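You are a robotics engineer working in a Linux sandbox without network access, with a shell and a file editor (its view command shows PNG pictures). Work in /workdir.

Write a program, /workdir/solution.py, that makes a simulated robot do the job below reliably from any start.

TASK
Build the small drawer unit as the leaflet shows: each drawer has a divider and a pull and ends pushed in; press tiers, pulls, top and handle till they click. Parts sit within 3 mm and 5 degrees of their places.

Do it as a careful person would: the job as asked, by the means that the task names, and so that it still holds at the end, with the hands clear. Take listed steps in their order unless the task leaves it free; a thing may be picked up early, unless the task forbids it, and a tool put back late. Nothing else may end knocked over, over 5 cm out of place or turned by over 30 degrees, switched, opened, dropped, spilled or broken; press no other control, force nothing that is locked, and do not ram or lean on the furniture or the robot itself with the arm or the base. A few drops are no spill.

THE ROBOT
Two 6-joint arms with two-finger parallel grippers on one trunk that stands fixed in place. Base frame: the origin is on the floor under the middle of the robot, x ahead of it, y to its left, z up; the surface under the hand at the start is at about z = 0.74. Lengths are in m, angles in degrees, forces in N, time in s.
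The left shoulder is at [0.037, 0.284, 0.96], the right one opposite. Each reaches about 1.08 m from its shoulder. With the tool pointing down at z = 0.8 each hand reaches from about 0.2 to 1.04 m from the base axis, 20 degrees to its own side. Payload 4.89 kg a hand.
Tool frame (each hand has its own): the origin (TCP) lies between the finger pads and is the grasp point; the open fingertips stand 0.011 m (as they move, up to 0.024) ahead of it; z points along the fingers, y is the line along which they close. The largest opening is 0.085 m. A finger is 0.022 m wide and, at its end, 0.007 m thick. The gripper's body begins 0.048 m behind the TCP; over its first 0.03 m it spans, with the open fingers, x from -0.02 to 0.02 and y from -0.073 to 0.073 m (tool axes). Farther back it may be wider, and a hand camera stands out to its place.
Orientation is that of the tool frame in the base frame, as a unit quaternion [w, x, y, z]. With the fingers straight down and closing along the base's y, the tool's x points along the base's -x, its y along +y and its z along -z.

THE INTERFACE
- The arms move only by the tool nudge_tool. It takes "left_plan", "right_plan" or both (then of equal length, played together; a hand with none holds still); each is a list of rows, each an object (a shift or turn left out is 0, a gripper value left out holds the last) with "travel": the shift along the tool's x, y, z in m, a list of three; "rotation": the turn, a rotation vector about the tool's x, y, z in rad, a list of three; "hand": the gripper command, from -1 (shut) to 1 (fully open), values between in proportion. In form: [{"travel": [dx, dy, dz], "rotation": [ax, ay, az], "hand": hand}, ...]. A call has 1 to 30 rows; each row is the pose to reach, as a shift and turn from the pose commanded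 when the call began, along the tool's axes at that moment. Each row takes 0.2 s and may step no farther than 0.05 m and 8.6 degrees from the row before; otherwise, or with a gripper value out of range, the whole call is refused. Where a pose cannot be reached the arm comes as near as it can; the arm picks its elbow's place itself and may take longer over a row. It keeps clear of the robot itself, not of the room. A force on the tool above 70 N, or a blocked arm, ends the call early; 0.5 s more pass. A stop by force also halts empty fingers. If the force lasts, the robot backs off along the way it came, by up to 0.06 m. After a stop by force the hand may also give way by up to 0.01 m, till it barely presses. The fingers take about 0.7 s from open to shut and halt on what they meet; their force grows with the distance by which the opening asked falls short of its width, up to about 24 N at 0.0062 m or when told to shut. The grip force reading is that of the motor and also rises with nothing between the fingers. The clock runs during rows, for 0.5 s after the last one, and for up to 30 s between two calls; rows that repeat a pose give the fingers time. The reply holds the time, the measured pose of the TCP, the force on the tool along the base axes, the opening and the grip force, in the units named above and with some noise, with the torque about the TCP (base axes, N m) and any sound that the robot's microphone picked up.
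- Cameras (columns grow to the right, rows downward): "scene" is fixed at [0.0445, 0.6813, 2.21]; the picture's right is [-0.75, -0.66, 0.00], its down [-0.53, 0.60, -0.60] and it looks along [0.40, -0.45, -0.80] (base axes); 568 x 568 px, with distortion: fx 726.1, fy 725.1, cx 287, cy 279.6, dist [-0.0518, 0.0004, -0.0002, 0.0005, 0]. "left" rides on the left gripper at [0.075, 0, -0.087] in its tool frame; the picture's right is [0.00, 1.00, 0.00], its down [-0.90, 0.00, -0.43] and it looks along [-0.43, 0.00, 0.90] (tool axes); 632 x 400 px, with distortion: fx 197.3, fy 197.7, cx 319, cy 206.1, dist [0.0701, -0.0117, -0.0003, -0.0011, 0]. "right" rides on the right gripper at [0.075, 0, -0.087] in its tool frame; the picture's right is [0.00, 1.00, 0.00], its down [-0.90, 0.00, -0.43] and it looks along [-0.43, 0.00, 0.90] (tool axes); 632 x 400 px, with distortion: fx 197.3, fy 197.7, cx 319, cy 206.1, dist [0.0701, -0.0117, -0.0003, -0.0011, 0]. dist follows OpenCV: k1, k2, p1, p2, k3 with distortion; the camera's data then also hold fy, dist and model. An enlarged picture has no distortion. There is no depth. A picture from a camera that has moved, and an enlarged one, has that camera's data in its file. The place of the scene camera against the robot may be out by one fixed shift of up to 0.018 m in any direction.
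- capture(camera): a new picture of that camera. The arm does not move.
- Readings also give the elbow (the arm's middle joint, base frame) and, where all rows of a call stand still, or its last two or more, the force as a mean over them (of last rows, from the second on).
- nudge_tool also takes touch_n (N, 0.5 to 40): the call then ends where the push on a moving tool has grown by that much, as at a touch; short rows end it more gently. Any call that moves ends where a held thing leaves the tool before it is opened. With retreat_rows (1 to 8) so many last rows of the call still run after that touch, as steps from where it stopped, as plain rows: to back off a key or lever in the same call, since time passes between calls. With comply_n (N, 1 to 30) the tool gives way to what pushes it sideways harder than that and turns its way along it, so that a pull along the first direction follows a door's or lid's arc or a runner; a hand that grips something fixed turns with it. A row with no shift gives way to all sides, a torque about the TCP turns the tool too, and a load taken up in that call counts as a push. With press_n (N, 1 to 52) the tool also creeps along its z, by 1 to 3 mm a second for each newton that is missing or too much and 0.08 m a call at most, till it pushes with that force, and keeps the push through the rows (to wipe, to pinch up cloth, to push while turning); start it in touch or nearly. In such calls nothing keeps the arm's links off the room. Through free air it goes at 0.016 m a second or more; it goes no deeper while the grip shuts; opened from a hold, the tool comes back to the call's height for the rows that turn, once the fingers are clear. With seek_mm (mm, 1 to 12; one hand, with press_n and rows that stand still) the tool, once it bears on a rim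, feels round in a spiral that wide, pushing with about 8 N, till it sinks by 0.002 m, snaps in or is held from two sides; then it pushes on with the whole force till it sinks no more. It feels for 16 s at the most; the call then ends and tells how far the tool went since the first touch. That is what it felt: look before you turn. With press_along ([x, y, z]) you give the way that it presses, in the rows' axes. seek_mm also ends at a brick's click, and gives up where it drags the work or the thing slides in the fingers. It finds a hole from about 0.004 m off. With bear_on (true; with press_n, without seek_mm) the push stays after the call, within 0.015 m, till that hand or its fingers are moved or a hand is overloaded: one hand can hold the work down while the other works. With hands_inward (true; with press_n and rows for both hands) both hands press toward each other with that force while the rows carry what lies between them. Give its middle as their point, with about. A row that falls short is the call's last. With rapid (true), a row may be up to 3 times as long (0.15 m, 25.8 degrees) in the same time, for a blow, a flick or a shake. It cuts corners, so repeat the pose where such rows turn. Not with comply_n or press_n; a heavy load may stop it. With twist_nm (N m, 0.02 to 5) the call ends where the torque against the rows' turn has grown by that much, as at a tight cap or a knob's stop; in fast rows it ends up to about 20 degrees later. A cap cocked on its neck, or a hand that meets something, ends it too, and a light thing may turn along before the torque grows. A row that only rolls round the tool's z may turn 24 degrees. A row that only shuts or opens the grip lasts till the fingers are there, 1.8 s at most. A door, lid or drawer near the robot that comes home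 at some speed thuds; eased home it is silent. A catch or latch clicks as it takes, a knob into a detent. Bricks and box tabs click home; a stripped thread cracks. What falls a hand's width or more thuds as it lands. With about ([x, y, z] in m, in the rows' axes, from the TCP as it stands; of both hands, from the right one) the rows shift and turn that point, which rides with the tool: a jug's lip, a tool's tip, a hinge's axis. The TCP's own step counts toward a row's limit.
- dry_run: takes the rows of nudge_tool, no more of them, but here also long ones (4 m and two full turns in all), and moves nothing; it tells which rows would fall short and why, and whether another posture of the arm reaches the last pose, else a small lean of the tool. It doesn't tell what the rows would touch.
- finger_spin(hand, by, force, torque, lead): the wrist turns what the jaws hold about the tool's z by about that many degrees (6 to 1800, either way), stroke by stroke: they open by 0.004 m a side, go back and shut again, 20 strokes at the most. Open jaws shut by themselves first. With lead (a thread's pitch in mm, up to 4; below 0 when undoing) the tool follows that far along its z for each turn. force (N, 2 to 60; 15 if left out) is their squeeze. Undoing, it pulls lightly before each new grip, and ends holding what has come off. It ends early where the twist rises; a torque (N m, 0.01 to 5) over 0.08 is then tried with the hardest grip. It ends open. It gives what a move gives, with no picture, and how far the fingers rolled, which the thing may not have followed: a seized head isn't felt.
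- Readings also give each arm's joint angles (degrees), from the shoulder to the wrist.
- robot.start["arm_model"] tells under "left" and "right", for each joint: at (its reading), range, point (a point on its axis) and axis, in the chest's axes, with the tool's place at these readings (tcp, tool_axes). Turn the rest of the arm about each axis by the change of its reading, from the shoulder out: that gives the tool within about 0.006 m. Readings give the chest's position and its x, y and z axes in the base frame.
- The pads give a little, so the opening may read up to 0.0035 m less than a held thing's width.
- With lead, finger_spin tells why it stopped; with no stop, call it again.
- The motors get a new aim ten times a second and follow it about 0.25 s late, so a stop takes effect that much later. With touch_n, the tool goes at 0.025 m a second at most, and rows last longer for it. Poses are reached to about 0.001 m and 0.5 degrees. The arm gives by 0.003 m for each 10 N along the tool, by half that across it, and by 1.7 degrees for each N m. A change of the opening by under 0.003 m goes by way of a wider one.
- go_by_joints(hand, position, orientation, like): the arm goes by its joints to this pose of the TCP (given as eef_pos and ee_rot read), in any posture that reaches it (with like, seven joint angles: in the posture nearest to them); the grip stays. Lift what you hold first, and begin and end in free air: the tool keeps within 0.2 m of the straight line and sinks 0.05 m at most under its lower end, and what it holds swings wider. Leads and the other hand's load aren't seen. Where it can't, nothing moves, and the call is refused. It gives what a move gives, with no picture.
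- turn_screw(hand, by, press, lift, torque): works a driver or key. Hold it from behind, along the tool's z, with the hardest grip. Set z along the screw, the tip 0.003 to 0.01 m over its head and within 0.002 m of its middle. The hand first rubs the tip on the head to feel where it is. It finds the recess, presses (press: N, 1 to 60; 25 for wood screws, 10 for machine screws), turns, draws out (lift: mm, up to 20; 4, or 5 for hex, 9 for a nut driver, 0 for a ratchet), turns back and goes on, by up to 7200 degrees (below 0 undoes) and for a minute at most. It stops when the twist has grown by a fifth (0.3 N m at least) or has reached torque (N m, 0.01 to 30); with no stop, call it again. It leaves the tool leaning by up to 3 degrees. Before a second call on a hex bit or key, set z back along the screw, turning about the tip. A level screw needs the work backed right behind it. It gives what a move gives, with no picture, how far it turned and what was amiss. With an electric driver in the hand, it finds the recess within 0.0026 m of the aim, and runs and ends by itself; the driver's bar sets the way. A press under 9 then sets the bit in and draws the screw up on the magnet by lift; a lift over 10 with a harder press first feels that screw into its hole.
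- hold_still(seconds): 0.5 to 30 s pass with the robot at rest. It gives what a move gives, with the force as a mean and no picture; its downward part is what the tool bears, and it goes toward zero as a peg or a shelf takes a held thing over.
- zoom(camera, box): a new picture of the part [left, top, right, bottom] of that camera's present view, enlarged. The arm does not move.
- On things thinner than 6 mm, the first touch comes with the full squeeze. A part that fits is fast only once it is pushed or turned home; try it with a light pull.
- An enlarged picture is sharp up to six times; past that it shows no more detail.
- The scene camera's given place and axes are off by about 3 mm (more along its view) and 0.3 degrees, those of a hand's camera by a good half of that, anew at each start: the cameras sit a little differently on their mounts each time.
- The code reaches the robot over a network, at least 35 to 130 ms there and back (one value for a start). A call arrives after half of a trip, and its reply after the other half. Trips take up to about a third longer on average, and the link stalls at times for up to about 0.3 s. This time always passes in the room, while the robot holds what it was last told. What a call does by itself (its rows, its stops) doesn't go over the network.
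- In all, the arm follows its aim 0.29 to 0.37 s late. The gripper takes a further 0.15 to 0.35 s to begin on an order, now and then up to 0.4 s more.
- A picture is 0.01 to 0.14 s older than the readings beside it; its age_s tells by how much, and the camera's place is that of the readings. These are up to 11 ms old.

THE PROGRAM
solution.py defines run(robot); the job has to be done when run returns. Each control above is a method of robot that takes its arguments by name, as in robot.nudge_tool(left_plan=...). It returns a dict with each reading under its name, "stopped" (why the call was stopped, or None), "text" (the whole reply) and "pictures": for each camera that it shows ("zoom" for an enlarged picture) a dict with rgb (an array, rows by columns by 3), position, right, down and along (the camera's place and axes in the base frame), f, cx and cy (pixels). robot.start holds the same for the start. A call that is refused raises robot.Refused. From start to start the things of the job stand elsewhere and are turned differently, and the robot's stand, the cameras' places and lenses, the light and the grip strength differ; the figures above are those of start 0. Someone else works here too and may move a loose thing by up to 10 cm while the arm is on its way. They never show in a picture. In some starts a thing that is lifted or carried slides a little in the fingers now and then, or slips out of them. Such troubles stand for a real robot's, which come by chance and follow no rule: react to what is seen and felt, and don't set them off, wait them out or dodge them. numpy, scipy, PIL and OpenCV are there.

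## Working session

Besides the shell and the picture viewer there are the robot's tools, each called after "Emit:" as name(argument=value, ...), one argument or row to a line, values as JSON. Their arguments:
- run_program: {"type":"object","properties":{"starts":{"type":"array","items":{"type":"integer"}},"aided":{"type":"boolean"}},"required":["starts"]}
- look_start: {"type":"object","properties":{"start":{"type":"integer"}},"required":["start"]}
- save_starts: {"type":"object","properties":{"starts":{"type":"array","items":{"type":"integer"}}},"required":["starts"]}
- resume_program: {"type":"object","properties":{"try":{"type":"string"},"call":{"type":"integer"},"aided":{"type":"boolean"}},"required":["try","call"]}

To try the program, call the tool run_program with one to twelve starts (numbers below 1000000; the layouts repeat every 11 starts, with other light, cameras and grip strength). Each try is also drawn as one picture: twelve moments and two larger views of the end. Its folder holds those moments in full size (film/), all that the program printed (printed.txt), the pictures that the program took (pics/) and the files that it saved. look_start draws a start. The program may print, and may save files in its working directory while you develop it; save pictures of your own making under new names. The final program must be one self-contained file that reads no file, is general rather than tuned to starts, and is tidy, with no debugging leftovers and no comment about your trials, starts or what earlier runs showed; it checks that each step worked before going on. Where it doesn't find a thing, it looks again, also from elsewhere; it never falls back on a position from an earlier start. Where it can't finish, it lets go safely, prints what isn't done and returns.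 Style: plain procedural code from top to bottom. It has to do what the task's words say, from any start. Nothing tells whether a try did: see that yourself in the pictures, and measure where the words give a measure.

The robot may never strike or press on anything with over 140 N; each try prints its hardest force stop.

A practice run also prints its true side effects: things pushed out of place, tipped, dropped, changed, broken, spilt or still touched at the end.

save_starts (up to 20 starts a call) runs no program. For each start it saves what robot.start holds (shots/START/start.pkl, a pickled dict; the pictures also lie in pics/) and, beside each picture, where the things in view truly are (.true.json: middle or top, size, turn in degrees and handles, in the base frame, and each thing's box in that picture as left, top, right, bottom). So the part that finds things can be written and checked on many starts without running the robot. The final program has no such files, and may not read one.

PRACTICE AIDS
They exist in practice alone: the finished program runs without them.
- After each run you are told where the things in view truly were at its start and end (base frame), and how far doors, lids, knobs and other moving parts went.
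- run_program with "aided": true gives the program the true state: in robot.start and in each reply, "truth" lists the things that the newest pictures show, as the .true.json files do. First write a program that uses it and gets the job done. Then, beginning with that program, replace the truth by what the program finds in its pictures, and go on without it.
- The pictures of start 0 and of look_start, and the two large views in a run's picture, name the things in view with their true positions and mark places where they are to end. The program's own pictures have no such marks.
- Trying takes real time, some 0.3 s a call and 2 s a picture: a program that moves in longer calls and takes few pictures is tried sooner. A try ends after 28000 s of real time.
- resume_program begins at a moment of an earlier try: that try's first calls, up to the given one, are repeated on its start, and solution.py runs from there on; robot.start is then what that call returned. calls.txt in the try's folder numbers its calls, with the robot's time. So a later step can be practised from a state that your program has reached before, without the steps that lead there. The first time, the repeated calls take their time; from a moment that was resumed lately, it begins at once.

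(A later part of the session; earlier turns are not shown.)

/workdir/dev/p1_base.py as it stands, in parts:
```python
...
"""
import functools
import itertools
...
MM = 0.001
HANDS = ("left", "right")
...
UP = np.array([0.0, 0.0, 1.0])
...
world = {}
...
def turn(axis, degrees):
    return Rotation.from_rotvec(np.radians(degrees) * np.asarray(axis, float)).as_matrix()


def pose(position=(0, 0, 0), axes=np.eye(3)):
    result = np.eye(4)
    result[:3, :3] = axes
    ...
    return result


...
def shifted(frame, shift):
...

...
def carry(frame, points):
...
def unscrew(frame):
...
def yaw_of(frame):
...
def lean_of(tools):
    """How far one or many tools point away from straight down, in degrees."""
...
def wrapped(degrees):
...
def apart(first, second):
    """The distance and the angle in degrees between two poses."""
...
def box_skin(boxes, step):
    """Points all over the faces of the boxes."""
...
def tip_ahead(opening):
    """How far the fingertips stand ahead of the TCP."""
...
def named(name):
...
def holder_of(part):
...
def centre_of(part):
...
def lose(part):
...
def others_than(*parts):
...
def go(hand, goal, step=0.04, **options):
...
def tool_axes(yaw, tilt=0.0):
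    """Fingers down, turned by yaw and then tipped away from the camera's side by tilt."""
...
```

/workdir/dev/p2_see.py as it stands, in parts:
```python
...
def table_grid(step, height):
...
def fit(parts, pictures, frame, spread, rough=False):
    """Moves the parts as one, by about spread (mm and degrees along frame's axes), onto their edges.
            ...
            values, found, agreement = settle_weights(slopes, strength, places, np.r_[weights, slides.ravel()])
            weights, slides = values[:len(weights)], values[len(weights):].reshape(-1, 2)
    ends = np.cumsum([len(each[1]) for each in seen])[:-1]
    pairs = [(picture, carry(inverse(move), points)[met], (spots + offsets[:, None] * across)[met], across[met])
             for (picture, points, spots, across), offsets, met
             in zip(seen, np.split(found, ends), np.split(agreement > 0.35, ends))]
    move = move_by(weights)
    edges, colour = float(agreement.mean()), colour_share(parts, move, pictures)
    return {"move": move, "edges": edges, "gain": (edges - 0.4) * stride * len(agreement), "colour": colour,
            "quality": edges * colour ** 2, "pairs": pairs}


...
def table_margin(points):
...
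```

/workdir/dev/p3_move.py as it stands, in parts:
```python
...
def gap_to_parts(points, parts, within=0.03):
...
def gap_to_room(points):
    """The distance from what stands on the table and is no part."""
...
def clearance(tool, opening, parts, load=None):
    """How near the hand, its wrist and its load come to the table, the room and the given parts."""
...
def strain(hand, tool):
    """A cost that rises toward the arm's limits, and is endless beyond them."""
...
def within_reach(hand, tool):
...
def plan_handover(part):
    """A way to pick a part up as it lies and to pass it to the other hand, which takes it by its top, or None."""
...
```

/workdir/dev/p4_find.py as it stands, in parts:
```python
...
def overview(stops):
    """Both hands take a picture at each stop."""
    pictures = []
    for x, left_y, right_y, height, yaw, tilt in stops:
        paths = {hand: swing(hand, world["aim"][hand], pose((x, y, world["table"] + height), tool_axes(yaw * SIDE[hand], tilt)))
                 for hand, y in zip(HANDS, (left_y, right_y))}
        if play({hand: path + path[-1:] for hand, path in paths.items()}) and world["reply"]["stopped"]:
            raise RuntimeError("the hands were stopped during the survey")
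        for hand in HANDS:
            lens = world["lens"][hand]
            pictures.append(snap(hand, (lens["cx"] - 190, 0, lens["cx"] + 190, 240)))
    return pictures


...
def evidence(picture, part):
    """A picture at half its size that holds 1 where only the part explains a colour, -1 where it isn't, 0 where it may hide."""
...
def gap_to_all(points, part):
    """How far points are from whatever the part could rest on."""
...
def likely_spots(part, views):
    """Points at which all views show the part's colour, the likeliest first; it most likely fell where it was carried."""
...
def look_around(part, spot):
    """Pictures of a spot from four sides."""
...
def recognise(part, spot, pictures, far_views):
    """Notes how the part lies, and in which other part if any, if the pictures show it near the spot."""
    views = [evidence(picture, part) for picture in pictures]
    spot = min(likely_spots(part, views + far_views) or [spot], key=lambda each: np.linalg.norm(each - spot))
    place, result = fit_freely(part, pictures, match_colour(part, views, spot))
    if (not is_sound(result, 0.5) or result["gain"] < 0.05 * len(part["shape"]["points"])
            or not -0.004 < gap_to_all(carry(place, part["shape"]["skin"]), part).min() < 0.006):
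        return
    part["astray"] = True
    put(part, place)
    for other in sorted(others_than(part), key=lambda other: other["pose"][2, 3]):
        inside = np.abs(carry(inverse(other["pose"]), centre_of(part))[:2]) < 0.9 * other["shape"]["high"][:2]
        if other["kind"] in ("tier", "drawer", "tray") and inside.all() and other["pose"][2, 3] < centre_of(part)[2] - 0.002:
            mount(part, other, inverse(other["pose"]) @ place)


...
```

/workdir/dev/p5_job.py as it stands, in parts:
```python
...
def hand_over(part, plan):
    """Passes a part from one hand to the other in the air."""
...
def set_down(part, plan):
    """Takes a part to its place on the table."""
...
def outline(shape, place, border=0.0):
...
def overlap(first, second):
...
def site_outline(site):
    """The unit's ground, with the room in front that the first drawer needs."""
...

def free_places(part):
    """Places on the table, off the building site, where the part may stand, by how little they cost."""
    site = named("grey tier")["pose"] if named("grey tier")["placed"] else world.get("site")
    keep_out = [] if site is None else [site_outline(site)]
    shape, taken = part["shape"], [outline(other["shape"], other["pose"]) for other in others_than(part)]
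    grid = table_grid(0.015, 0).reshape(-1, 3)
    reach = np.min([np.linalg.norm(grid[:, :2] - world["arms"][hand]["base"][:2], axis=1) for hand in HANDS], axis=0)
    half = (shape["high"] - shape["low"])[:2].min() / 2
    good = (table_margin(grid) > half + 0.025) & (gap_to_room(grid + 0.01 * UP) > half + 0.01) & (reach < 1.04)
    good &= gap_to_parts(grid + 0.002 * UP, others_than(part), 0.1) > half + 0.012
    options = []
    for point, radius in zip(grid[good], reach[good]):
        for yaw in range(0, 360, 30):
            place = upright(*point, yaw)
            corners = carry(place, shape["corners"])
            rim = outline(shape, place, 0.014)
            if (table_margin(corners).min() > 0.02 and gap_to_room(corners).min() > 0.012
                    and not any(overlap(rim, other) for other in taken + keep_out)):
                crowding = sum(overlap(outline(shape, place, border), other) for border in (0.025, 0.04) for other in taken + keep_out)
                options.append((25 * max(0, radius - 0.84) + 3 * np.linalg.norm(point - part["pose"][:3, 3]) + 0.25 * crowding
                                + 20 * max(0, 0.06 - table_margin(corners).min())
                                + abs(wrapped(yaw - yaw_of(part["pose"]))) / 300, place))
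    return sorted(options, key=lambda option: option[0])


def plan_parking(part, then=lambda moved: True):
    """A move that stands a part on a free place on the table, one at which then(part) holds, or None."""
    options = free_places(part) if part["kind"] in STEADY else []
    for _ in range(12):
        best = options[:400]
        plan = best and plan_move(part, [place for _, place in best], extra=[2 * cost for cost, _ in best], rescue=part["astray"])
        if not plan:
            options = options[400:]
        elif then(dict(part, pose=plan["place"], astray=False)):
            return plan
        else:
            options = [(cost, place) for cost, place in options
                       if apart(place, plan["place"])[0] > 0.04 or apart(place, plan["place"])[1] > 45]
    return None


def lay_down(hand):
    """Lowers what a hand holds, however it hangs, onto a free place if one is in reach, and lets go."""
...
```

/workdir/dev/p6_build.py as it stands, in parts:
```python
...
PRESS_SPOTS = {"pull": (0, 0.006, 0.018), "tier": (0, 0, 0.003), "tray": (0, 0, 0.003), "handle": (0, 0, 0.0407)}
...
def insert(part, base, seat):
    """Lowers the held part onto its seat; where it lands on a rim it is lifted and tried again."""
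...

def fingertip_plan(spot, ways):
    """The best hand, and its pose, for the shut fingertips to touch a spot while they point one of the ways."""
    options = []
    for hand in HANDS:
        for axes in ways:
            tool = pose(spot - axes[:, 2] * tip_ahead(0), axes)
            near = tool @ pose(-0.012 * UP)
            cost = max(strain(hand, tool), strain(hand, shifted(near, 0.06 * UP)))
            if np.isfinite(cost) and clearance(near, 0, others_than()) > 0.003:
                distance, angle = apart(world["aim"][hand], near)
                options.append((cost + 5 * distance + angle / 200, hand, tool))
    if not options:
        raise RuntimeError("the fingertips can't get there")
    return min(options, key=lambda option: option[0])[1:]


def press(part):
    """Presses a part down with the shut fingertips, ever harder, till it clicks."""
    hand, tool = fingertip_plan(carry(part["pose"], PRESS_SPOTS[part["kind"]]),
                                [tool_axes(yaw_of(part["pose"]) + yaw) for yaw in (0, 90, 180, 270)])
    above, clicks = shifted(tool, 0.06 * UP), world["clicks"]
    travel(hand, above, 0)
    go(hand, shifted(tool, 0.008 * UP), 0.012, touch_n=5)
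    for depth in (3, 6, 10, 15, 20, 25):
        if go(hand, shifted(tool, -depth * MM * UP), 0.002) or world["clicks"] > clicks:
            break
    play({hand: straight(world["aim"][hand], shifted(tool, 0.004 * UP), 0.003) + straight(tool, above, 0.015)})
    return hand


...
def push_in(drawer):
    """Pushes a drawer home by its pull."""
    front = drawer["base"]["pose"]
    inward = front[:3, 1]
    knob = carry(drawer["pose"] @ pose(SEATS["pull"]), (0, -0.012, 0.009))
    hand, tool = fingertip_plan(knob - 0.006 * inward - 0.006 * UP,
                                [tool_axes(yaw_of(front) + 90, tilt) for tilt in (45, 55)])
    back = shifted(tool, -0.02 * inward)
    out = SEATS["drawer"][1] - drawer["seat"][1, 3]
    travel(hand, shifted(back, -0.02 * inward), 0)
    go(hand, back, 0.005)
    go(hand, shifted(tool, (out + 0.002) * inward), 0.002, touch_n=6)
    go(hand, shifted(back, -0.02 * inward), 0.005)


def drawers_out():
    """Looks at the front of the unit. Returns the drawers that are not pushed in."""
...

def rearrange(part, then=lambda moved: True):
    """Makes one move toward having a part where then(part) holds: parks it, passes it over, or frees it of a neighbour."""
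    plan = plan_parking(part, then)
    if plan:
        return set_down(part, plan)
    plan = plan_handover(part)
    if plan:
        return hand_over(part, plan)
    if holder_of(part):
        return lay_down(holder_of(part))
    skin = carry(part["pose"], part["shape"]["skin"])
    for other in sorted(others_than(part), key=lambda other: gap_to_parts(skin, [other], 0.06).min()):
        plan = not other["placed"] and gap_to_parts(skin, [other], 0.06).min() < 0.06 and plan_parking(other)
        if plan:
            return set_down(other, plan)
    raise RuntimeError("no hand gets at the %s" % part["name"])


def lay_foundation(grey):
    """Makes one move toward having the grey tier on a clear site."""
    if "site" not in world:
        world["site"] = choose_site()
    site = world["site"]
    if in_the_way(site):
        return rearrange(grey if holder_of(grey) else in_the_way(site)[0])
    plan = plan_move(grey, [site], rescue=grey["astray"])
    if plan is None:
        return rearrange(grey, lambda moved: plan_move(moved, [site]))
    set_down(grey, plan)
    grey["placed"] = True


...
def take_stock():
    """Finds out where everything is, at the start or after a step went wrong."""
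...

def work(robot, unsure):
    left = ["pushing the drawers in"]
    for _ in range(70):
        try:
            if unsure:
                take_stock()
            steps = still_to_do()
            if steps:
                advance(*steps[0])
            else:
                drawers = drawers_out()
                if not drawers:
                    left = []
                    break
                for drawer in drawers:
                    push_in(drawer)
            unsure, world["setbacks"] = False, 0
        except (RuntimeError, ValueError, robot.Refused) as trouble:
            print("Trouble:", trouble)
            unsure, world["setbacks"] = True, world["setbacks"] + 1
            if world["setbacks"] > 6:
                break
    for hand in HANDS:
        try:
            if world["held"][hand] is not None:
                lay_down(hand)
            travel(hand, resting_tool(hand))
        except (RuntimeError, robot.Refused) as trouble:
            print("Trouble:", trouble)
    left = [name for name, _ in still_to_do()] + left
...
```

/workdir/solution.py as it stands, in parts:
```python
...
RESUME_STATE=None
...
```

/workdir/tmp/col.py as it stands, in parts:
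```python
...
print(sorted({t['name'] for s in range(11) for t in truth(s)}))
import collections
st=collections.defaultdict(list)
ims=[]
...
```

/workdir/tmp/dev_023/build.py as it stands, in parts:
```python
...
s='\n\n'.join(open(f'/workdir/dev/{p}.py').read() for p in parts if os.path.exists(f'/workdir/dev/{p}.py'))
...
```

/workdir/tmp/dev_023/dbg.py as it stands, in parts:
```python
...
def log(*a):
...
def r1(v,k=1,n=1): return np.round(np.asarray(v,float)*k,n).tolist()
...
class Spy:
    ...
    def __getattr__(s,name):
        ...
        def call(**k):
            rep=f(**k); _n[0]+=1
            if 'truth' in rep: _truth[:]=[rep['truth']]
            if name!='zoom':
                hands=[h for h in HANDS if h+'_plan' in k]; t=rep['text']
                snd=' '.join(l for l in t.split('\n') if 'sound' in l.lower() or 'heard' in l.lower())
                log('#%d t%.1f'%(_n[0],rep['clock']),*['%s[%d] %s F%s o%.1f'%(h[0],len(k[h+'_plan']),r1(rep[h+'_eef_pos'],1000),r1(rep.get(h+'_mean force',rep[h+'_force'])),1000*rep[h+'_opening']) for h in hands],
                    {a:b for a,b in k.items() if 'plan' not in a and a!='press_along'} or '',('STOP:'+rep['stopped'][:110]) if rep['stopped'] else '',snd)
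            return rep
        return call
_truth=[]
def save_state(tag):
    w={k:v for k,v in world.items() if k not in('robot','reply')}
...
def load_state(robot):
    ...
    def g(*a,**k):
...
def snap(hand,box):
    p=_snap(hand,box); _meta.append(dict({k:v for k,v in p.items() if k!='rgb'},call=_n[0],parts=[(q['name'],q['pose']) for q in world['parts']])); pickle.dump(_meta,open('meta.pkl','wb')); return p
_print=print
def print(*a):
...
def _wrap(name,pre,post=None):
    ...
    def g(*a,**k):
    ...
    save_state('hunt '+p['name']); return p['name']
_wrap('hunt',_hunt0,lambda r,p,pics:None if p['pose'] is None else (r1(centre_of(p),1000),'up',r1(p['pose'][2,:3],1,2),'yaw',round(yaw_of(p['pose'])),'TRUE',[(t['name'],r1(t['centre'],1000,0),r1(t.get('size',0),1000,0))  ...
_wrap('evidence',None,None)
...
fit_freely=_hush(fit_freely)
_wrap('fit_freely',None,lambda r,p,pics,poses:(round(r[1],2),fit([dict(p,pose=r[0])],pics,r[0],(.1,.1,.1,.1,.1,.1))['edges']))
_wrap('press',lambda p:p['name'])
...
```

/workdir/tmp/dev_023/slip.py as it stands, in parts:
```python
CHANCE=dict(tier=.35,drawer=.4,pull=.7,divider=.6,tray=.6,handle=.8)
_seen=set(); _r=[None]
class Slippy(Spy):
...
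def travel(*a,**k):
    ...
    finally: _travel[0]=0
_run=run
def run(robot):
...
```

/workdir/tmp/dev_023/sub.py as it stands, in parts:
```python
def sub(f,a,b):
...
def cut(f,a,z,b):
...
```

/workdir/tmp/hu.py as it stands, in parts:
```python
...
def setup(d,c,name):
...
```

View /workdir/tmp/a.png

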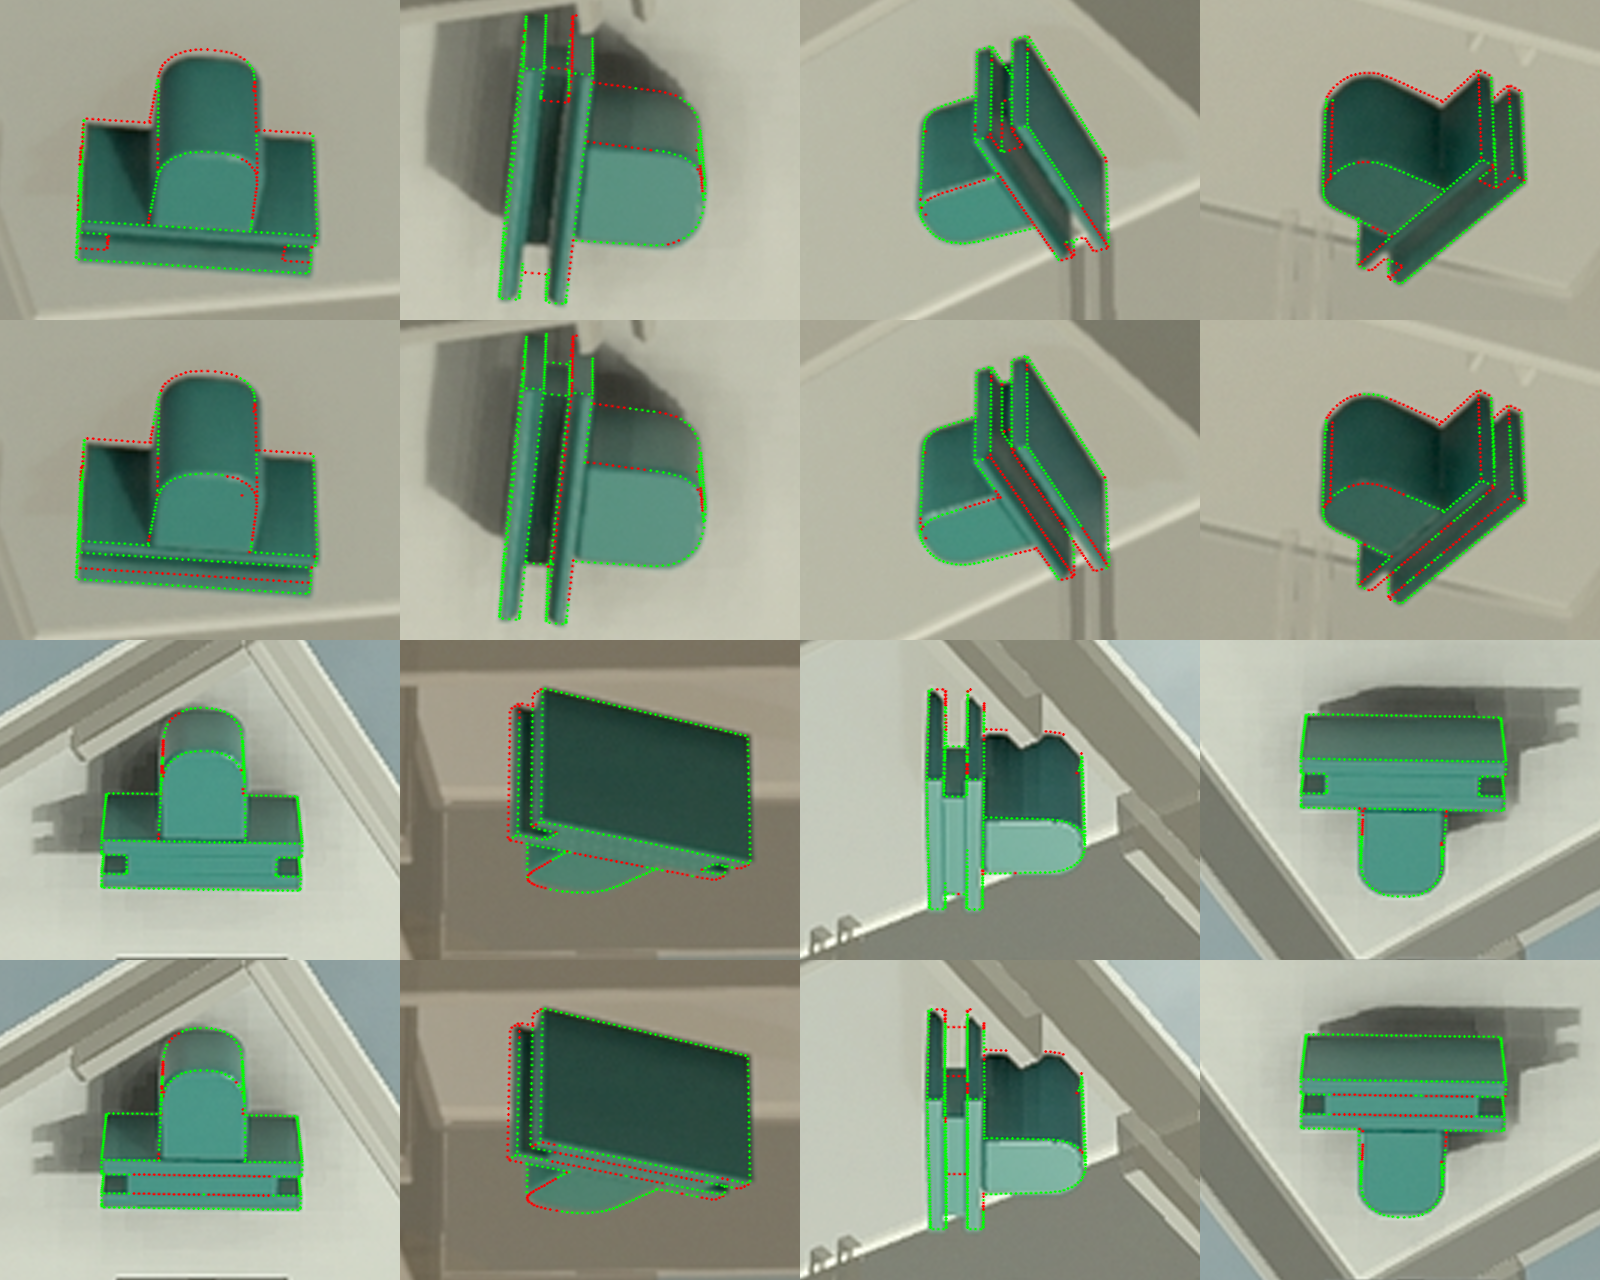

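```bash
cd /workdir && cat > tmp/ed.py <<'E'
import sys; sys.path.insert(0,'dev')
from sub import *
sub('p2_see.py','(edges - 0.4) * stride','(edges - 0.25) * stride')
sub('p4_find.py','result["gain"] < 0.05 * len','result["gain"] < 0.15 * len')
cut('p5_job.py','def free_places(','def plan_parking(','''def free_places(part):
    """Places on the table, off the building site and away from fallen parts, where the part may stand, the best first."""
    site = named("grey tier")["pose"] if named("grey tier")["placed"] else world.get("site")
    shape, taken = part["shape"], [outline(other["shape"], other["pose"], 0.04 * other["astray"]) for other in others_than(part)]
    taken += [] if site is None else [site_outline(site)]
    grid = table_grid(0.015, 0).reshape(-1, 3)
    reach = np.min([np.linalg.norm(grid[:, :2] - world["arms"][hand]["base"][:2], axis=1) for hand in HANDS], axis=0)
    half = (shape["high"] - shape["low"])[:2].min() / 2
    good = (table_margin(grid) > half + 0.025) & (gap_to_room(grid + 0.01 * UP) > half + 0.01) & (reach < 1.04)
    good &= gap_to_parts(grid + 0.002 * UP, others_than(part), 0.1) > half + 0.012
    costs = 25 * np.maximum(0, reach - 0.84) + 3 * np.linalg.norm(grid - part["pose"][:3, 3], axis=1)
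    options, turns = [], [(yaw, turn(UP, yaw)) for yaw in range(0, 360, 30)]
    for index, (yaw, axes) in itertools.product(np.flatnonzero(good)[np.argsort(costs[good])], turns):
        place = pose(grid[index], axes)
        corners, rim = carry(place, shape["corners"]), outline(shape, place, 0.014)
        margin = table_margin(corners).min()
        if margin > 0.02 and gap_to_room(corners).min() > 0.012 and not any(overlap(rim, other) for other in taken):
            rims = [outline(shape, place, border) for border in (0.025, 0.04)]
            options.append((costs[index] + 0.25 * sum(overlap(each, other) for each in rims for other in taken)
                            + 20 * max(0, 0.06 - margin) + abs(wrapped(yaw - yaw_of(part["pose"]))) / 300, place))
        if len(options) > 4800:
            break
    return sorted(options, key=lambda option: option[0])


''')
sub('p6_build.py','''def fingertip_plan(spot, ways):
    """The best hand, and its pose, for the shut fingertips to touch a spot while they point one of the ways."""
    options = []
    for hand in HANDS:
        for axes in ways:
            tool = pose(spot - axes[:, 2] * tip_ahead(0), axes)
            near = tool @ pose(-0.012 * UP)
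            cost = max(strain(hand, tool), strain(hand, shifted(near, 0.06 * UP)))
            if np.isfinite(cost) and clearance(near, 0, others_than()) > 0.003:
                distance, angle = apart(world["aim"][hand], near)
                options.append((cost + 5 * distance + angle / 200, hand, tool))
    if not options:
        raise RuntimeError("the fingertips can't get there")
    return min(options, key=lambda option: option[0])[1:]
''','''def fingertip_plan(spots, ways, fits=lambda tool: True):
    """The best hand, and its pose, for the shut fingertips to touch the first spot they get at, pointing one of the ways."""
    for spot in spots:
        options = []
        for hand, axes in itertools.product(HANDS, ways):
            tool = pose(spot - axes[:, 2] * tip_ahead(0), axes)
            near = tool @ pose(-0.012 * UP)
            cost = max(strain(hand, tool), strain(hand, shifted(near, 0.06 * UP)))
            if np.isfinite(cost) and clearance(near, 0, others_than()) > 0.003 and fits(tool):
                distance, angle = apart(world["aim"][hand], near)
                options.append((cost + 5 * distance + angle / 200 + lean_of(tool) / 10, hand, tool))
        if options:
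            return min(options, key=lambda option: option[0])[1:]
    raise RuntimeError("the fingertips can't get there")


def drag(part, shift):
    """Slides a part that no grasp gets at, with the shut fingertips on its top, and looks how it lies then."""
    skin, centre = carry(part["pose"], box_skin(part["shape"]["boxes"], 0.003)), centre_of(part)
    spots = [centre + distance * shift / np.linalg.norm(shift) for distance in (0, 0.004, 0.008, 0.012)]
    spots = [np.r_[spot[:2], skin[np.argsort(np.linalg.norm((skin - spot)[:, :2], axis=1))[:60], 2].max()] for spot in spots]
    hand, tool = fingertip_plan(
        spots, [tool_axes(yaw, tilt) for yaw in range(0, 360, 15) for tilt in (0, -15, 15)],
        lambda each: all(clearance(shifted(each, 0.003 * UP + step), 0, others_than(part)) > 0.002 for step in (0, shift, 0.03 * UP)))
    travel(hand, shifted(tool, 0.07 * UP), 0)
    go(hand, shifted(tool, 0.008 * UP), 0.008, touch_n=4)
    if go(hand, shifted(tool, -0.008 * UP), 0.001, touch_n=3):
        go(hand, shifted(world["aim"][hand], shift - 0.7 * MM * UP), 0.003, touch_n=10)
    go(hand, within_reach(hand, shifted(world["aim"][hand], 0.07 * UP)), 0.008)
    lose(part)
    recognise(part, centre + shift, look_around(part, centre + shift), [])
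    if part["pose"] is None:
        raise RuntimeError("the %s is not seen after sliding it" % part["name"])
''')
sub('p6_build.py','''fingertip_plan(carry(part["pose"], PRESS_SPOTS[part["kind"]]),''','''fingertip_plan(carry(part["pose"], [PRESS_SPOTS[part["kind"]]]),''')
sub('p6_build.py','''fingertip_plan(knob - 0.006 * inward - 0.006 * UP,''','''fingertip_plan([knob - 0.006 * inward - 0.006 * UP],''')
sub('p6_build.py','+ lean_of(tool) / 10, hand, tool))','+ lean_of(tool) / 30, hand, tool))')
cut('p6_build.py','def rearrange(','def lay_foundation(','''def rearrange(part, then=lambda moved: True):
    """Makes one move toward having a part where then(part) holds: parks it, passes it over, or makes room around it."""
    plan = plan_parking(part, then)
    if plan:
        return set_down(part, plan)
    plan = plan_handover(part)
    if plan:
        return hand_over(part, plan)
    if holder_of(part):
        return lay_down(holder_of(part))
    part["astray"] = True
    if part["base"] is not None and part["base"]["kind"] != "rack":
        return drag(part, (centre_of(part["base"]) - centre_of(part)) * (1, 1, 0))
    skin = carry(part["pose"], part["shape"]["skin"])
    neighbours = sorted(others_than(part), key=lambda other: gap_to_parts(skin, [other], 0.2).min())
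    for other in neighbours:
        plan = not other["placed"] and gap_to_parts(skin, [other], 0.05).min() < 0.04 and plan_parking(other)
        if plan:
            return set_down(other, plan)
    away = (centre_of(part) - centre_of(neighbours[0])) * (1, 1, 0)
    if table_margin(centre_of(part) + 0.1 * away / np.linalg.norm(away)) < 0 or gap_to_parts(skin, neighbours).min() > 0.025:
        away = (world["site"][:3, 3] + (0.1, 0, 0) - centre_of(part)) * (1, 1, 0)
    return drag(part, 0.03 * away / np.linalg.norm(away))


''')
cut('p6_build.py','def work(','    for hand in HANDS:\n        try:','''def work(robot, unsure):
    left, moves = ["pushing the drawers in"], collections.Counter()
    while moves[len(still_to_do())] < 14 and world["setbacks"] < 6:
        steps = still_to_do()
        moves[len(steps)] += 1
        try:
            if unsure:
                take_stock()
            if steps:
                advance(*steps[0])
            else:
                drawers = drawers_out()
                if not drawers:
                    left = []
                    break
                for drawer in drawers:
                    push_in(drawer)
            unsure, world["setbacks"] = False, 0
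        except (RuntimeError, ValueError, robot.Refused) as trouble:
            print("Trouble:", trouble)
            unsure, world["setbacks"] = True, world["setbacks"] + 1
''')
sub('p1_base.py','import functools','import collections\nimport functools')
sub('dbg.py','''[(t['name'],r1(t['centre'],1000,0),r1(t.get('size',0),1000,0)) for t in (_truth[0] if _truth else []) if 'centre' in t and p['kind'] in t['name'].split()[-1] and np.linalg.norm(np.array(t['centre'])-centre_of(p))<.08]))''','''true_near(p,centre_of(p),.08)))
def true_near(p,c,r):
    return [(r1(t['centre'],1000,0),t.get('yaw'),t.get('tilt')) for t in (_truth[0] if _truth else []) if 'centre' in t and p['kind'] in t['name'].split()[-1] and np.linalg.norm(np.array(t['centre'])-c)<r]
_wrap('recognise',lambda p,s,pics,f:(save_state('recognise '+p['name']),r1(s,1000,0),true_near(p,s,.1))[1:],lambda r,p,s,pics,f:None if p['pose'] is None else (r1(centre_of(p),1000),'up',r1(p['pose'][2,:3],1,2),p['base'] and p['base']['name']))
_wrap('drag',lambda p,s:(p['name'],r1(s,1000)))''')
sub('dbg.py','''(round(r[1],2),fit([dict(p,pose=r[0])],pics,r[0],(.1,.1,.1,.1,.1,.1))['edges'])''','''([round(r[1][k],2) for k in('edges','colour','gain')],r1(carry(r[0],p['shape']['middle']),1000),r1(r[0][2,:3],1,2),'gap',r1(gap_to_all(carry(r[0],p['shape']['skin']),p).min(),1000),fit([dict(p,pose=r[0])],pics,r[0],[.1]*6)['edges']>0)''')
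sub('dbg.py','''            rep=f(**k); _n[0]+=1
''','''            if time.time()-_t0>CAP[0]: raise TimeoutError('cap')
            rep=f(**k); _n[0]+=1
''')
sub('dbg.py','_truth=[]\n','_truth=[]; CAP=[3300]\n')
sub('dbg.py','''_meta.append(dict({k:v for k,v in p.items() if k!='rgb'},call=_n[0],''','''_meta.append(dict({k:v for k,v in p.items() if k!='rgb'},call=_n[0],truth=_truth[0] if _truth else None,''')
sub('slip.py','CHANCE=dict(tier=.35,drawer=.4,pull=.7,divider=.6,tray=.6,handle=.8)','CHANCE=dict(tier=.15,drawer=.2,pull=.8,divider=1,tray=1,handle=1)')
cut('slip.py','_run=run',None,'''_skip=[]; _std=still_to_do
def still_to_do(): return [s for s in _std() if (s[0],s[1] and s[1]['name']) not in _skip]
_adv1=advance; _cnt=collections.Counter()
class Skip(Exception): pass
def advance(w,b):
    key=(w,b and b['name']); _cnt[key]+=1
    if w in('pull','divider') and (_cnt[key]>8 or world['setbacks']>3) and not any(world['held'].values()):
        bad=[p for p in world['parts'] if p['kind']==w and not p['placed'] and (p['astray'] or p['pose'] is None)]
        log('PRINT SKIP',key,[p['name'] for p in bad]); _skip.append(key); world['parts'][:]=[p for p in world['parts'] if not any(p is q for q in bad[:1])]; return
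    return _adv1(w,b)
_run=run
def run(robot):
    _r[0]=np.random.default_rng(int(robot.start['pictures']['left']['rgb'].sum())+1)
    robot=Slippy(robot)
    try:
        if RESUME_STATE: load_state(robot); work(robot,False)
        else: _run(robot)
    except Exception: log(traceback.format_exc()); _print('CRASH')
    log('== end real %.0f'%(time.time()-_t0))
''')
E
python tmp/ed.py && python dev/build.py slip && cat > tmp/t2.py <<'E'
import sys; sys.path.insert(0,'tmp')
from hu import *
d='runs/023_start4'; part,far,close=setup(d,85,'pull 1'); fv=[evidence(p,part) for p in far]; recognise(part,likely_spots(part,fv)[0],close,fv)
for p in world['parts']: p.setdefault('taken_at',np.zeros(3))
def stop(name):
    def f(*a,**k): print(name,[x if isinstance(x,(str,int,float)) else np.round(unscrew(x),3) if isinstance(x,np.ndarray) else '' for x in a],k); return 'x' if name=='go' else None
    g[name]=f
for n in('travel','go','set_down','hand_over','look_around'): stop(n)
g['recognise']=lambda p,*a: p.update(pose=np.eye(4))
t=time.time(); advance('pull',named('drawer 1')); print(time.time()-t)
E
python tmp/t2.py; python tmp/v4.py 023_start6:119 023_start4:85
```

```text
travel ['right', array([ 0.671, -0.279,  0.855,  0.   ,  3.142,  0.   ]), 0] {}
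go ['right', array([ 0.671, -0.279,  0.793,  0.   ,  3.142,  0.   ]), 0.008] {'touch_n': 4}
go ['right', array([ 0.671, -0.279,  0.777,  0.   ,  3.142,  0.   ]), 0.001] {'touch_n': 3}
go ['right', array([ 8.090e-01, -3.960e-01,  1.019e+00,  3.000e-03, -3.142e+00,
       -3.000e-03]), 0.003] {'touch_n': 10}
go ['right', array([ 7.760e-01, -4.200e-01,  1.090e+00,  3.000e-03, -3.142e+00,
       -3.000e-03]), 0.008] {}
023_start6:119 [ 0. -0. -1.] {'edges': 0.61, 'gain': 652.08, 'colour': 0.72} [165, 218, 158, 125]
023_start6:119 [ 0. -0.  1.] {'edges': 0.64, 'gain': 625.78, 'colour': 0.75} [166, 189, 159, 118]
023_start4:85 [0. 0. 1.] {'edges': 0.8, 'gain': 798.68, 'colour': 0.82} [200, 154, 256, 187]
023_start4:85 [-0.    0.01 -1.  ] {'edges': 0.72, 'gain': 750.75, 'colour': 0.8} [184, 132, 263, 175]Traceback (most recent call last):
  File "/workdir/tmp/t2.py", line 10, in <module>
    t=time.time(); advance('pull',named('drawer 1')); print(time.time()-t)
                   ~~~~~~~^^^^^^^^^^^^^^^^^^^^^^^^^^
  File "code", line 1906, in advance
  File "code", line 1860, in rearrange
  File "code", line 1744, in drag
  File "/workdir/tmp/t2.py", line 6, in f
    def f(*a,**k): print(name,[x if isinstance(x,(str,int,float)) else np.round(unscrew(x),3) if isinstance(x,np.ndarray) else '' for x in a],k); return 'x' if name=='go' else None
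                                                                                ~~~~~~~^^^
  File "code", line 73, in unscrew
IndexError: too many indices for array: array is 1-dimensional, but 2 were indexed
```

Emit:
run_program(
  starts=[2,5,7,8],
  aided=true,
)

```text
start 2: the program ran to its end; ended at 1909 s after 728 calls; force stops 0; side effects: none; picture: runs/024_start2/film.png
truly, at the start (base frame, m): grey tier middle [0.803, -0.103, 0.765], turned 172.0 degrees; frosted drawer middle [0.752, -0.294, 0.758], turned 40.0 degrees; drawer divider middle [0.868, 0.234, 0.761], turned -83.0 degrees; frosted drawer middle [0.752, -0.449, 0.758], turned -74.0 degrees; drawer divider middle [0.903, 0.238, 0.761], turned -83.0 degrees; frosted drawer middle [0.964, -0.106, 0.758], turned 113.0 degrees; drawer divider middle [0.938, 0.242, 0.761], turned -83.0 degrees; purple tier middle [0.748, 0.268, 0.765], turned -168.0 degrees; yellow tier middle [0.778, 0.096, 0.765], turned -86.0 degrees; top tray middle [0.989, 0.061, 0.748], turned -100.0 degrees; carry handle middle [0.974, 0.246, 0.767], turned -83.0 degrees; drawer pull middle [0.879, -0.226, 0.749], turned 53.0 degrees; drawer pull middle [0.96, -0.258, 0.749], turned 125.0 degrees; drawer pull middle [0.866, -0.311, 0.749], turned 149.0 degrees; boxwood sprig middle [0.717, 0.387, 0.771], turned -90.0 degrees; boxwood sprig middle [0.771, 0.387, 0.771], turned -90.0 degrees
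truly, at the end (base frame, m): grey tier middle [0.798, -0.039, 0.765], turned -90.0 degrees; frosted drawer middle [0.796, -0.039, 0.805], turned -91.0 degrees; drawer divider middle [0.808, -0.038, 0.761], turned -90.0 degrees; frosted drawer middle [0.796, -0.038, 0.761], turned -90.0 degrees; drawer divider middle [0.808, -0.039, 0.805], turned 89.0 degrees; frosted drawer middle [0.797, -0.039, 0.849], turned -90.0 degrees; drawer divider middle [0.939, 0.235, 0.761], turned -83.0 degrees; purple tier middle [0.798, -0.039, 0.809], turned -90.0 degrees; yellow tier middle [0.798, -0.039, 0.853], turned -90.0 degrees; top tray middle [1.005, 0.111, 0.748], turned -35.0 degrees; carry handle middle [0.975, 0.246, 0.767], turned -83.0 degrees; drawer pull middle [0.726, -0.038, 0.814], turned -91.0 degrees; drawer pull middle [0.727, -0.038, 0.859], turned -91.0 degrees; drawer pull middle [0.726, -0.037, 0.77], turned -91.0 degrees; boxwood sprig middle [0.717, 0.387, 0.771], turned -90.0 degrees; yellow grass sprig middle [0.717, 0.453, 0.771], turned -90.0 degrees
Trouble: the right hand was stopped on its way: the held thing left the tool
Trouble: the left hand was stopped on its way: the held thing left the tool
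Trouble: the left hand was stopped on its way: the held thing left the tool
Trouble: the left hand was stopped on its way: the held thing left the tool
Trouble: the fingertips can't get there
Trouble: the divider 3 is not seen after sliding it
Trouble: the fingertips can't get there
Trouble: the divider 3 is not where it was
Trouble: the divider 3 is not where it was
Trouble: the left hand was stopped on its way: the held thing left the tool
Trouble: no top tray is to be seen
Trouble: the fingertips can't get there
Trouble: the fingertips can't get there
Trouble: the fingertips can't get there
Trouble: the fingertips can't get there
Not done: top tray, handle, pushing the drawers in

start 5: the program ran to its end; ended at 2131 s after 953 calls; force stops 0; side effects: none; picture: runs/024_start5/film.png
truly, at the start (base frame, m): grey tier middle [0.701, -0.099, 0.765], turned -75.0 degrees; frosted drawer middle [0.689, -0.264, 0.758], turned -91.0 degrees; drawer divider middle [0.84, 0.255, 0.761], turned -109.0 degrees; frosted drawer middle [0.73, -0.409, 0.758], turned -93.0 degrees; drawer divider middle [0.874, 0.244, 0.761], turned -109.0 degrees; frosted drawer middle [0.922, -0.136, 0.758], turned -104.0 degrees; drawer divider middle [0.907, 0.232, 0.761], turned -109.0 degrees; purple tier middle [0.702, 0.262, 0.765], turned 124.0 degrees; yellow tier middle [0.711, 0.077, 0.765], turned -88.0 degrees; top tray middle [0.917, 0.053, 0.748], turned 27.0 degrees; carry handle middle [0.942, 0.22, 0.767], turned -109.0 degrees; drawer pull middle [0.857, -0.347, 0.749], turned -113.0 degrees; drawer pull middle [0.986, -0.263, 0.749], turned 68.0 degrees; drawer pull middle [0.897, -0.282, 0.749], turned -148.0 degrees; boxwood sprig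 middle [0.667, 0.387, 0.771], turned -90.0 degrees; boxwood sprig middle [0.721, 0.387, 0.771], turned -90.0 degrees
truly, at the end (base frame, m): grey tier middle [0.746, -0.06, 0.765], turned -91.0 degrees; frosted drawer middle [0.743, -0.06, 0.761], turned -92.0 degrees; drawer divider middle [0.763, 0.033, 0.741], turned -95.0 degrees; frosted drawer middle [0.744, -0.06, 0.805], turned -92.0 degrees; drawer divider middle [0.757, -0.06, 0.849], turned 89.0 degrees; frosted drawer middle [0.744, -0.06, 0.849], turned -91.0 degrees; drawer divider middle [0.743, -0.06, 0.747], turned -32.0 degrees; purple tier middle [0.746, -0.06, 0.809], turned -91.0 degrees; yellow tier middle [0.746, -0.06, 0.853], turned -91.0 degrees; top tray middle [0.746, -0.06, 0.881], turned 89.0 degrees; carry handle middle [0.772, -0.056, 0.886], turned -77.0 degrees; drawer pull middle [0.673, -0.058, 0.77], turned -92.0 degrees; drawer pull middle [0.675, -0.058, 0.859], turned -91.0 degrees; drawer pull middle [0.675, -0.058, 0.814], turned -92.0 degrees; beech parts holder middle [0.894, 0.237, 0.748], turned -109.0 degrees; yellow grass sprig middle [0.775, 0.387, 0.771], turned -90.0 degrees
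Trouble: the left hand was stopped on its way: the held thing left the tool
Trouble: the right hand was stopped on its way: the held thing left the tool
Trouble: the right hand was stopped on its way: the held thing left the tool
Trouble: the pull 2 does not go onto its seat
Trouble: the pull 2 does not go onto its seat
Trouble: the left hand was stopped on its way: the held thing left the tool
Trouble: the fingertips can't get there
Trouble: the fingertips can't get there
Trouble: the fingertips can't get there
Trouble: the right hand was stopped on its way: the held thing left the tool
Trouble: the pull 3 does not go onto its seat
Trouble: the left hand was stopped on its way: the held thing left the tool
Trouble: the left hand was stopped on its way: the held thing left the tool
Trouble: the left hand was stopped on its way: the held thing left the tool
CRASH

start 7: the program ran to its end; ended at 1843 s after 760 calls; force stops 0; side effects: none; picture: runs/024_start7/film.png
truly, at the start (base frame, m): grey tier middle [0.868, -0.141, 0.765], turned -90.0 degrees; frosted drawer middle [0.702, -0.116, 0.758], turned 92.0 degrees; drawer divider middle [0.866, 0.197, 0.761], turned -75.0 degrees; frosted drawer middle [0.699, -0.423, 0.758], turned -100.0 degrees; drawer divider middle [0.9, 0.206, 0.761], turned -75.0 degrees; frosted drawer middle [0.872, -0.3, 0.758], turned 84.0 degrees; drawer divider middle [0.934, 0.215, 0.761], turned -75.0 degrees; purple tier middle [0.709, 0.198, 0.765], turned -94.0 degrees; yellow tier middle [0.728, 0.04, 0.765], turned -86.0 degrees; top tray middle [0.908, 0.035, 0.748], turned 32.0 degrees; carry handle middle [0.969, 0.225, 0.767], turned -75.0 degrees; drawer pull middle [0.921, -0.388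, 0.749], turned -170.0 degrees; drawer pull middle [0.715, -0.331, 0.749], turned -167.0 degrees; drawer pull middle [1.001, -0.216, 0.749], turned -104.0 degrees; boxwood sprig middle [0.667, 0.387, 0.771], turned -90.0 degrees; boxwood sprig middle [0.721, 0.387, 0.771], turned -90.0 degrees
truly, at the end (base frame, m): grey tier middle [0.752, 0.006, 0.765], turned -90.0 degrees; frosted drawer middle [0.75, 0.006, 0.805], turned -90.0 degrees; drawer divider middle [0.762, 0.007, 0.805], turned -90.0 degrees; frosted drawer middle [0.751, 0.006, 0.761], turned -90.0 degrees; drawer divider middle [0.788, 0.006, 0.747], turned -91.0 degrees; frosted drawer middle [0.751, 0.006, 0.849], turned -90.0 degrees; drawer divider middle [0.763, 0.006, 0.849], turned -90.0 degrees; purple tier middle [0.752, 0.006, 0.809], turned -90.0 degrees; yellow tier middle [0.752, 0.006, 0.853], turned -90.0 degrees; top tray middle [0.752, 0.006, 0.881], turned 90.0 degrees; carry handle middle [0.752, 0.006, 0.897], turned 90.0 degrees; drawer pull middle [0.681, 0.006, 0.77], turned -90.0 degrees; drawer pull middle [0.681, 0.006, 0.859], turned -91.0 degrees; drawer pull middle [0.681, 0.006, 0.814], turned -90.0 degrees; boxwood sprig middle [0.667, 0.387, 0.771], turned -90.0 degrees; yellow grass sprig middle [0.667, 0.453, 0.771], turned -90.0 degrees
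Trouble: the right hand was stopped on its way: the held thing left the tool
Trouble: the left hand was stopped on its way: the held thing left the tool
Trouble: the left hand was stopped on its way: the held thing left the tool
Trouble: the fingers met something on their way to the divider 1
Trouble: the fingers did not close on the divider 1
Trouble: the right hand was stopped on its way: the held thing left the tool
Trouble: the right hand was stopped on its way: the held thing left the tool
Trouble: the divider 2 has been moved
Trouble: the divider 2 has been moved
Trouble: the right hand was stopped on its way: the held thing left the tool
Trouble: the left hand was stopped on its way: the held thing left the tool
Trouble: the left hand was stopped on its way: the held thing left the tool
Trouble: the left hand was stopped on its way: the held thing left the tool
Done.

start 8: the program ran to its end; ended at 2129 s after 827 calls; force stops 0; side effects: none; picture: runs/024_start8/film.png
truly, at the start (base frame, m): grey tier middle [0.896, -0.171, 0.765], turned -91.0 degrees; frosted drawer middle [0.737, -0.243, 0.758], turned 80.0 degrees; drawer divider middle [0.865, 0.134, 0.761], turned -99.0 degrees; frosted drawer middle [0.713, -0.485, 0.758], turned 174.0 degrees; drawer divider middle [0.9, 0.129, 0.761], turned -99.0 degrees; frosted drawer middle [0.952, -0.325, 0.758], turned 8.0 degrees; drawer divider middle [0.935, 0.124, 0.761], turned -99.0 degrees; purple tier middle [0.742, 0.206, 0.765], turned 113.0 degrees; yellow tier middle [0.754, -0.026, 0.765], turned 80.0 degrees; top tray middle [1.015, -0.016, 0.748], turned -5.0 degrees; carry handle middle [0.971, 0.118, 0.767], turned -99.0 degrees; drawer pull middle [0.874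, -0.47, 0.749], turned 69.0 degrees; drawer pull middle [0.885, -0.524, 0.749], turned -125.0 degrees; drawer pull middle [0.85, -0.369, 0.749], turned 53.0 degrees; boxwood sprig middle [0.717, 0.337, 0.771], turned -90.0 degrees; boxwood sprig middle [0.771, 0.337, 0.771], turned -90.0 degrees
truly, at the end (base frame, m): grey tier middle [0.813, 0.017, 0.765], turned -90.0 degrees; frosted drawer middle [0.812, 0.018, 0.805], turned -90.0 degrees; drawer divider middle [0.8, 0.016, 0.747], turned 46.0 degrees; frosted drawer middle [0.811, 0.018, 0.761], turned -90.0 degrees; drawer divider middle [0.825, 0.122, 0.751], turned 61.0 degrees; frosted drawer middle [0.811, 0.016, 0.849], turned -90.0 degrees; drawer divider middle [0.934, 0.124, 0.761], turned -99.0 degrees; purple tier middle [0.813, 0.017, 0.809], turned -90.0 degrees; yellow tier middle [0.813, 0.017, 0.853], turned -90.0 degrees; top tray middle [1.015, -0.016, 0.748], turned -5.0 degrees; carry handle middle [0.971, 0.119, 0.767], turned -99.0 degrees; drawer pull middle [0.779, -0.165, 0.749], turned 90.0 degrees; drawer pull middle [0.778, -0.063, 0.752], turned 123.0 degrees; drawer pull middle [0.742, 0.018, 0.77], turned -90.0 degrees; beech parts holder middle [0.92, 0.126, 0.748], turned -99.0 degrees; leaflet middle [1.202, -0.219, 0.873], turned -93.0 degrees
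Trouble: the right hand was stopped on its way: the held thing left the tool
Trouble: the left hand was stopped on its way: the held thing left the tool
Trouble: the right hand was stopped on its way: the held thing left the tool
Trouble: the pull 3 is not seen after sliding it
Trouble: the left hand was stopped on its way: the held thing left the tool
Trouble: the divider 2 is not seen after sliding it
Trouble: the fingertips can't get there
Trouble: the fingertips can't get there
Trouble: the right hand was stopped on its way: the held thing left the tool
Trouble: the pull 1 does not go onto its seat
Trouble: the pull 1 does not go onto its seat
CRASH
```

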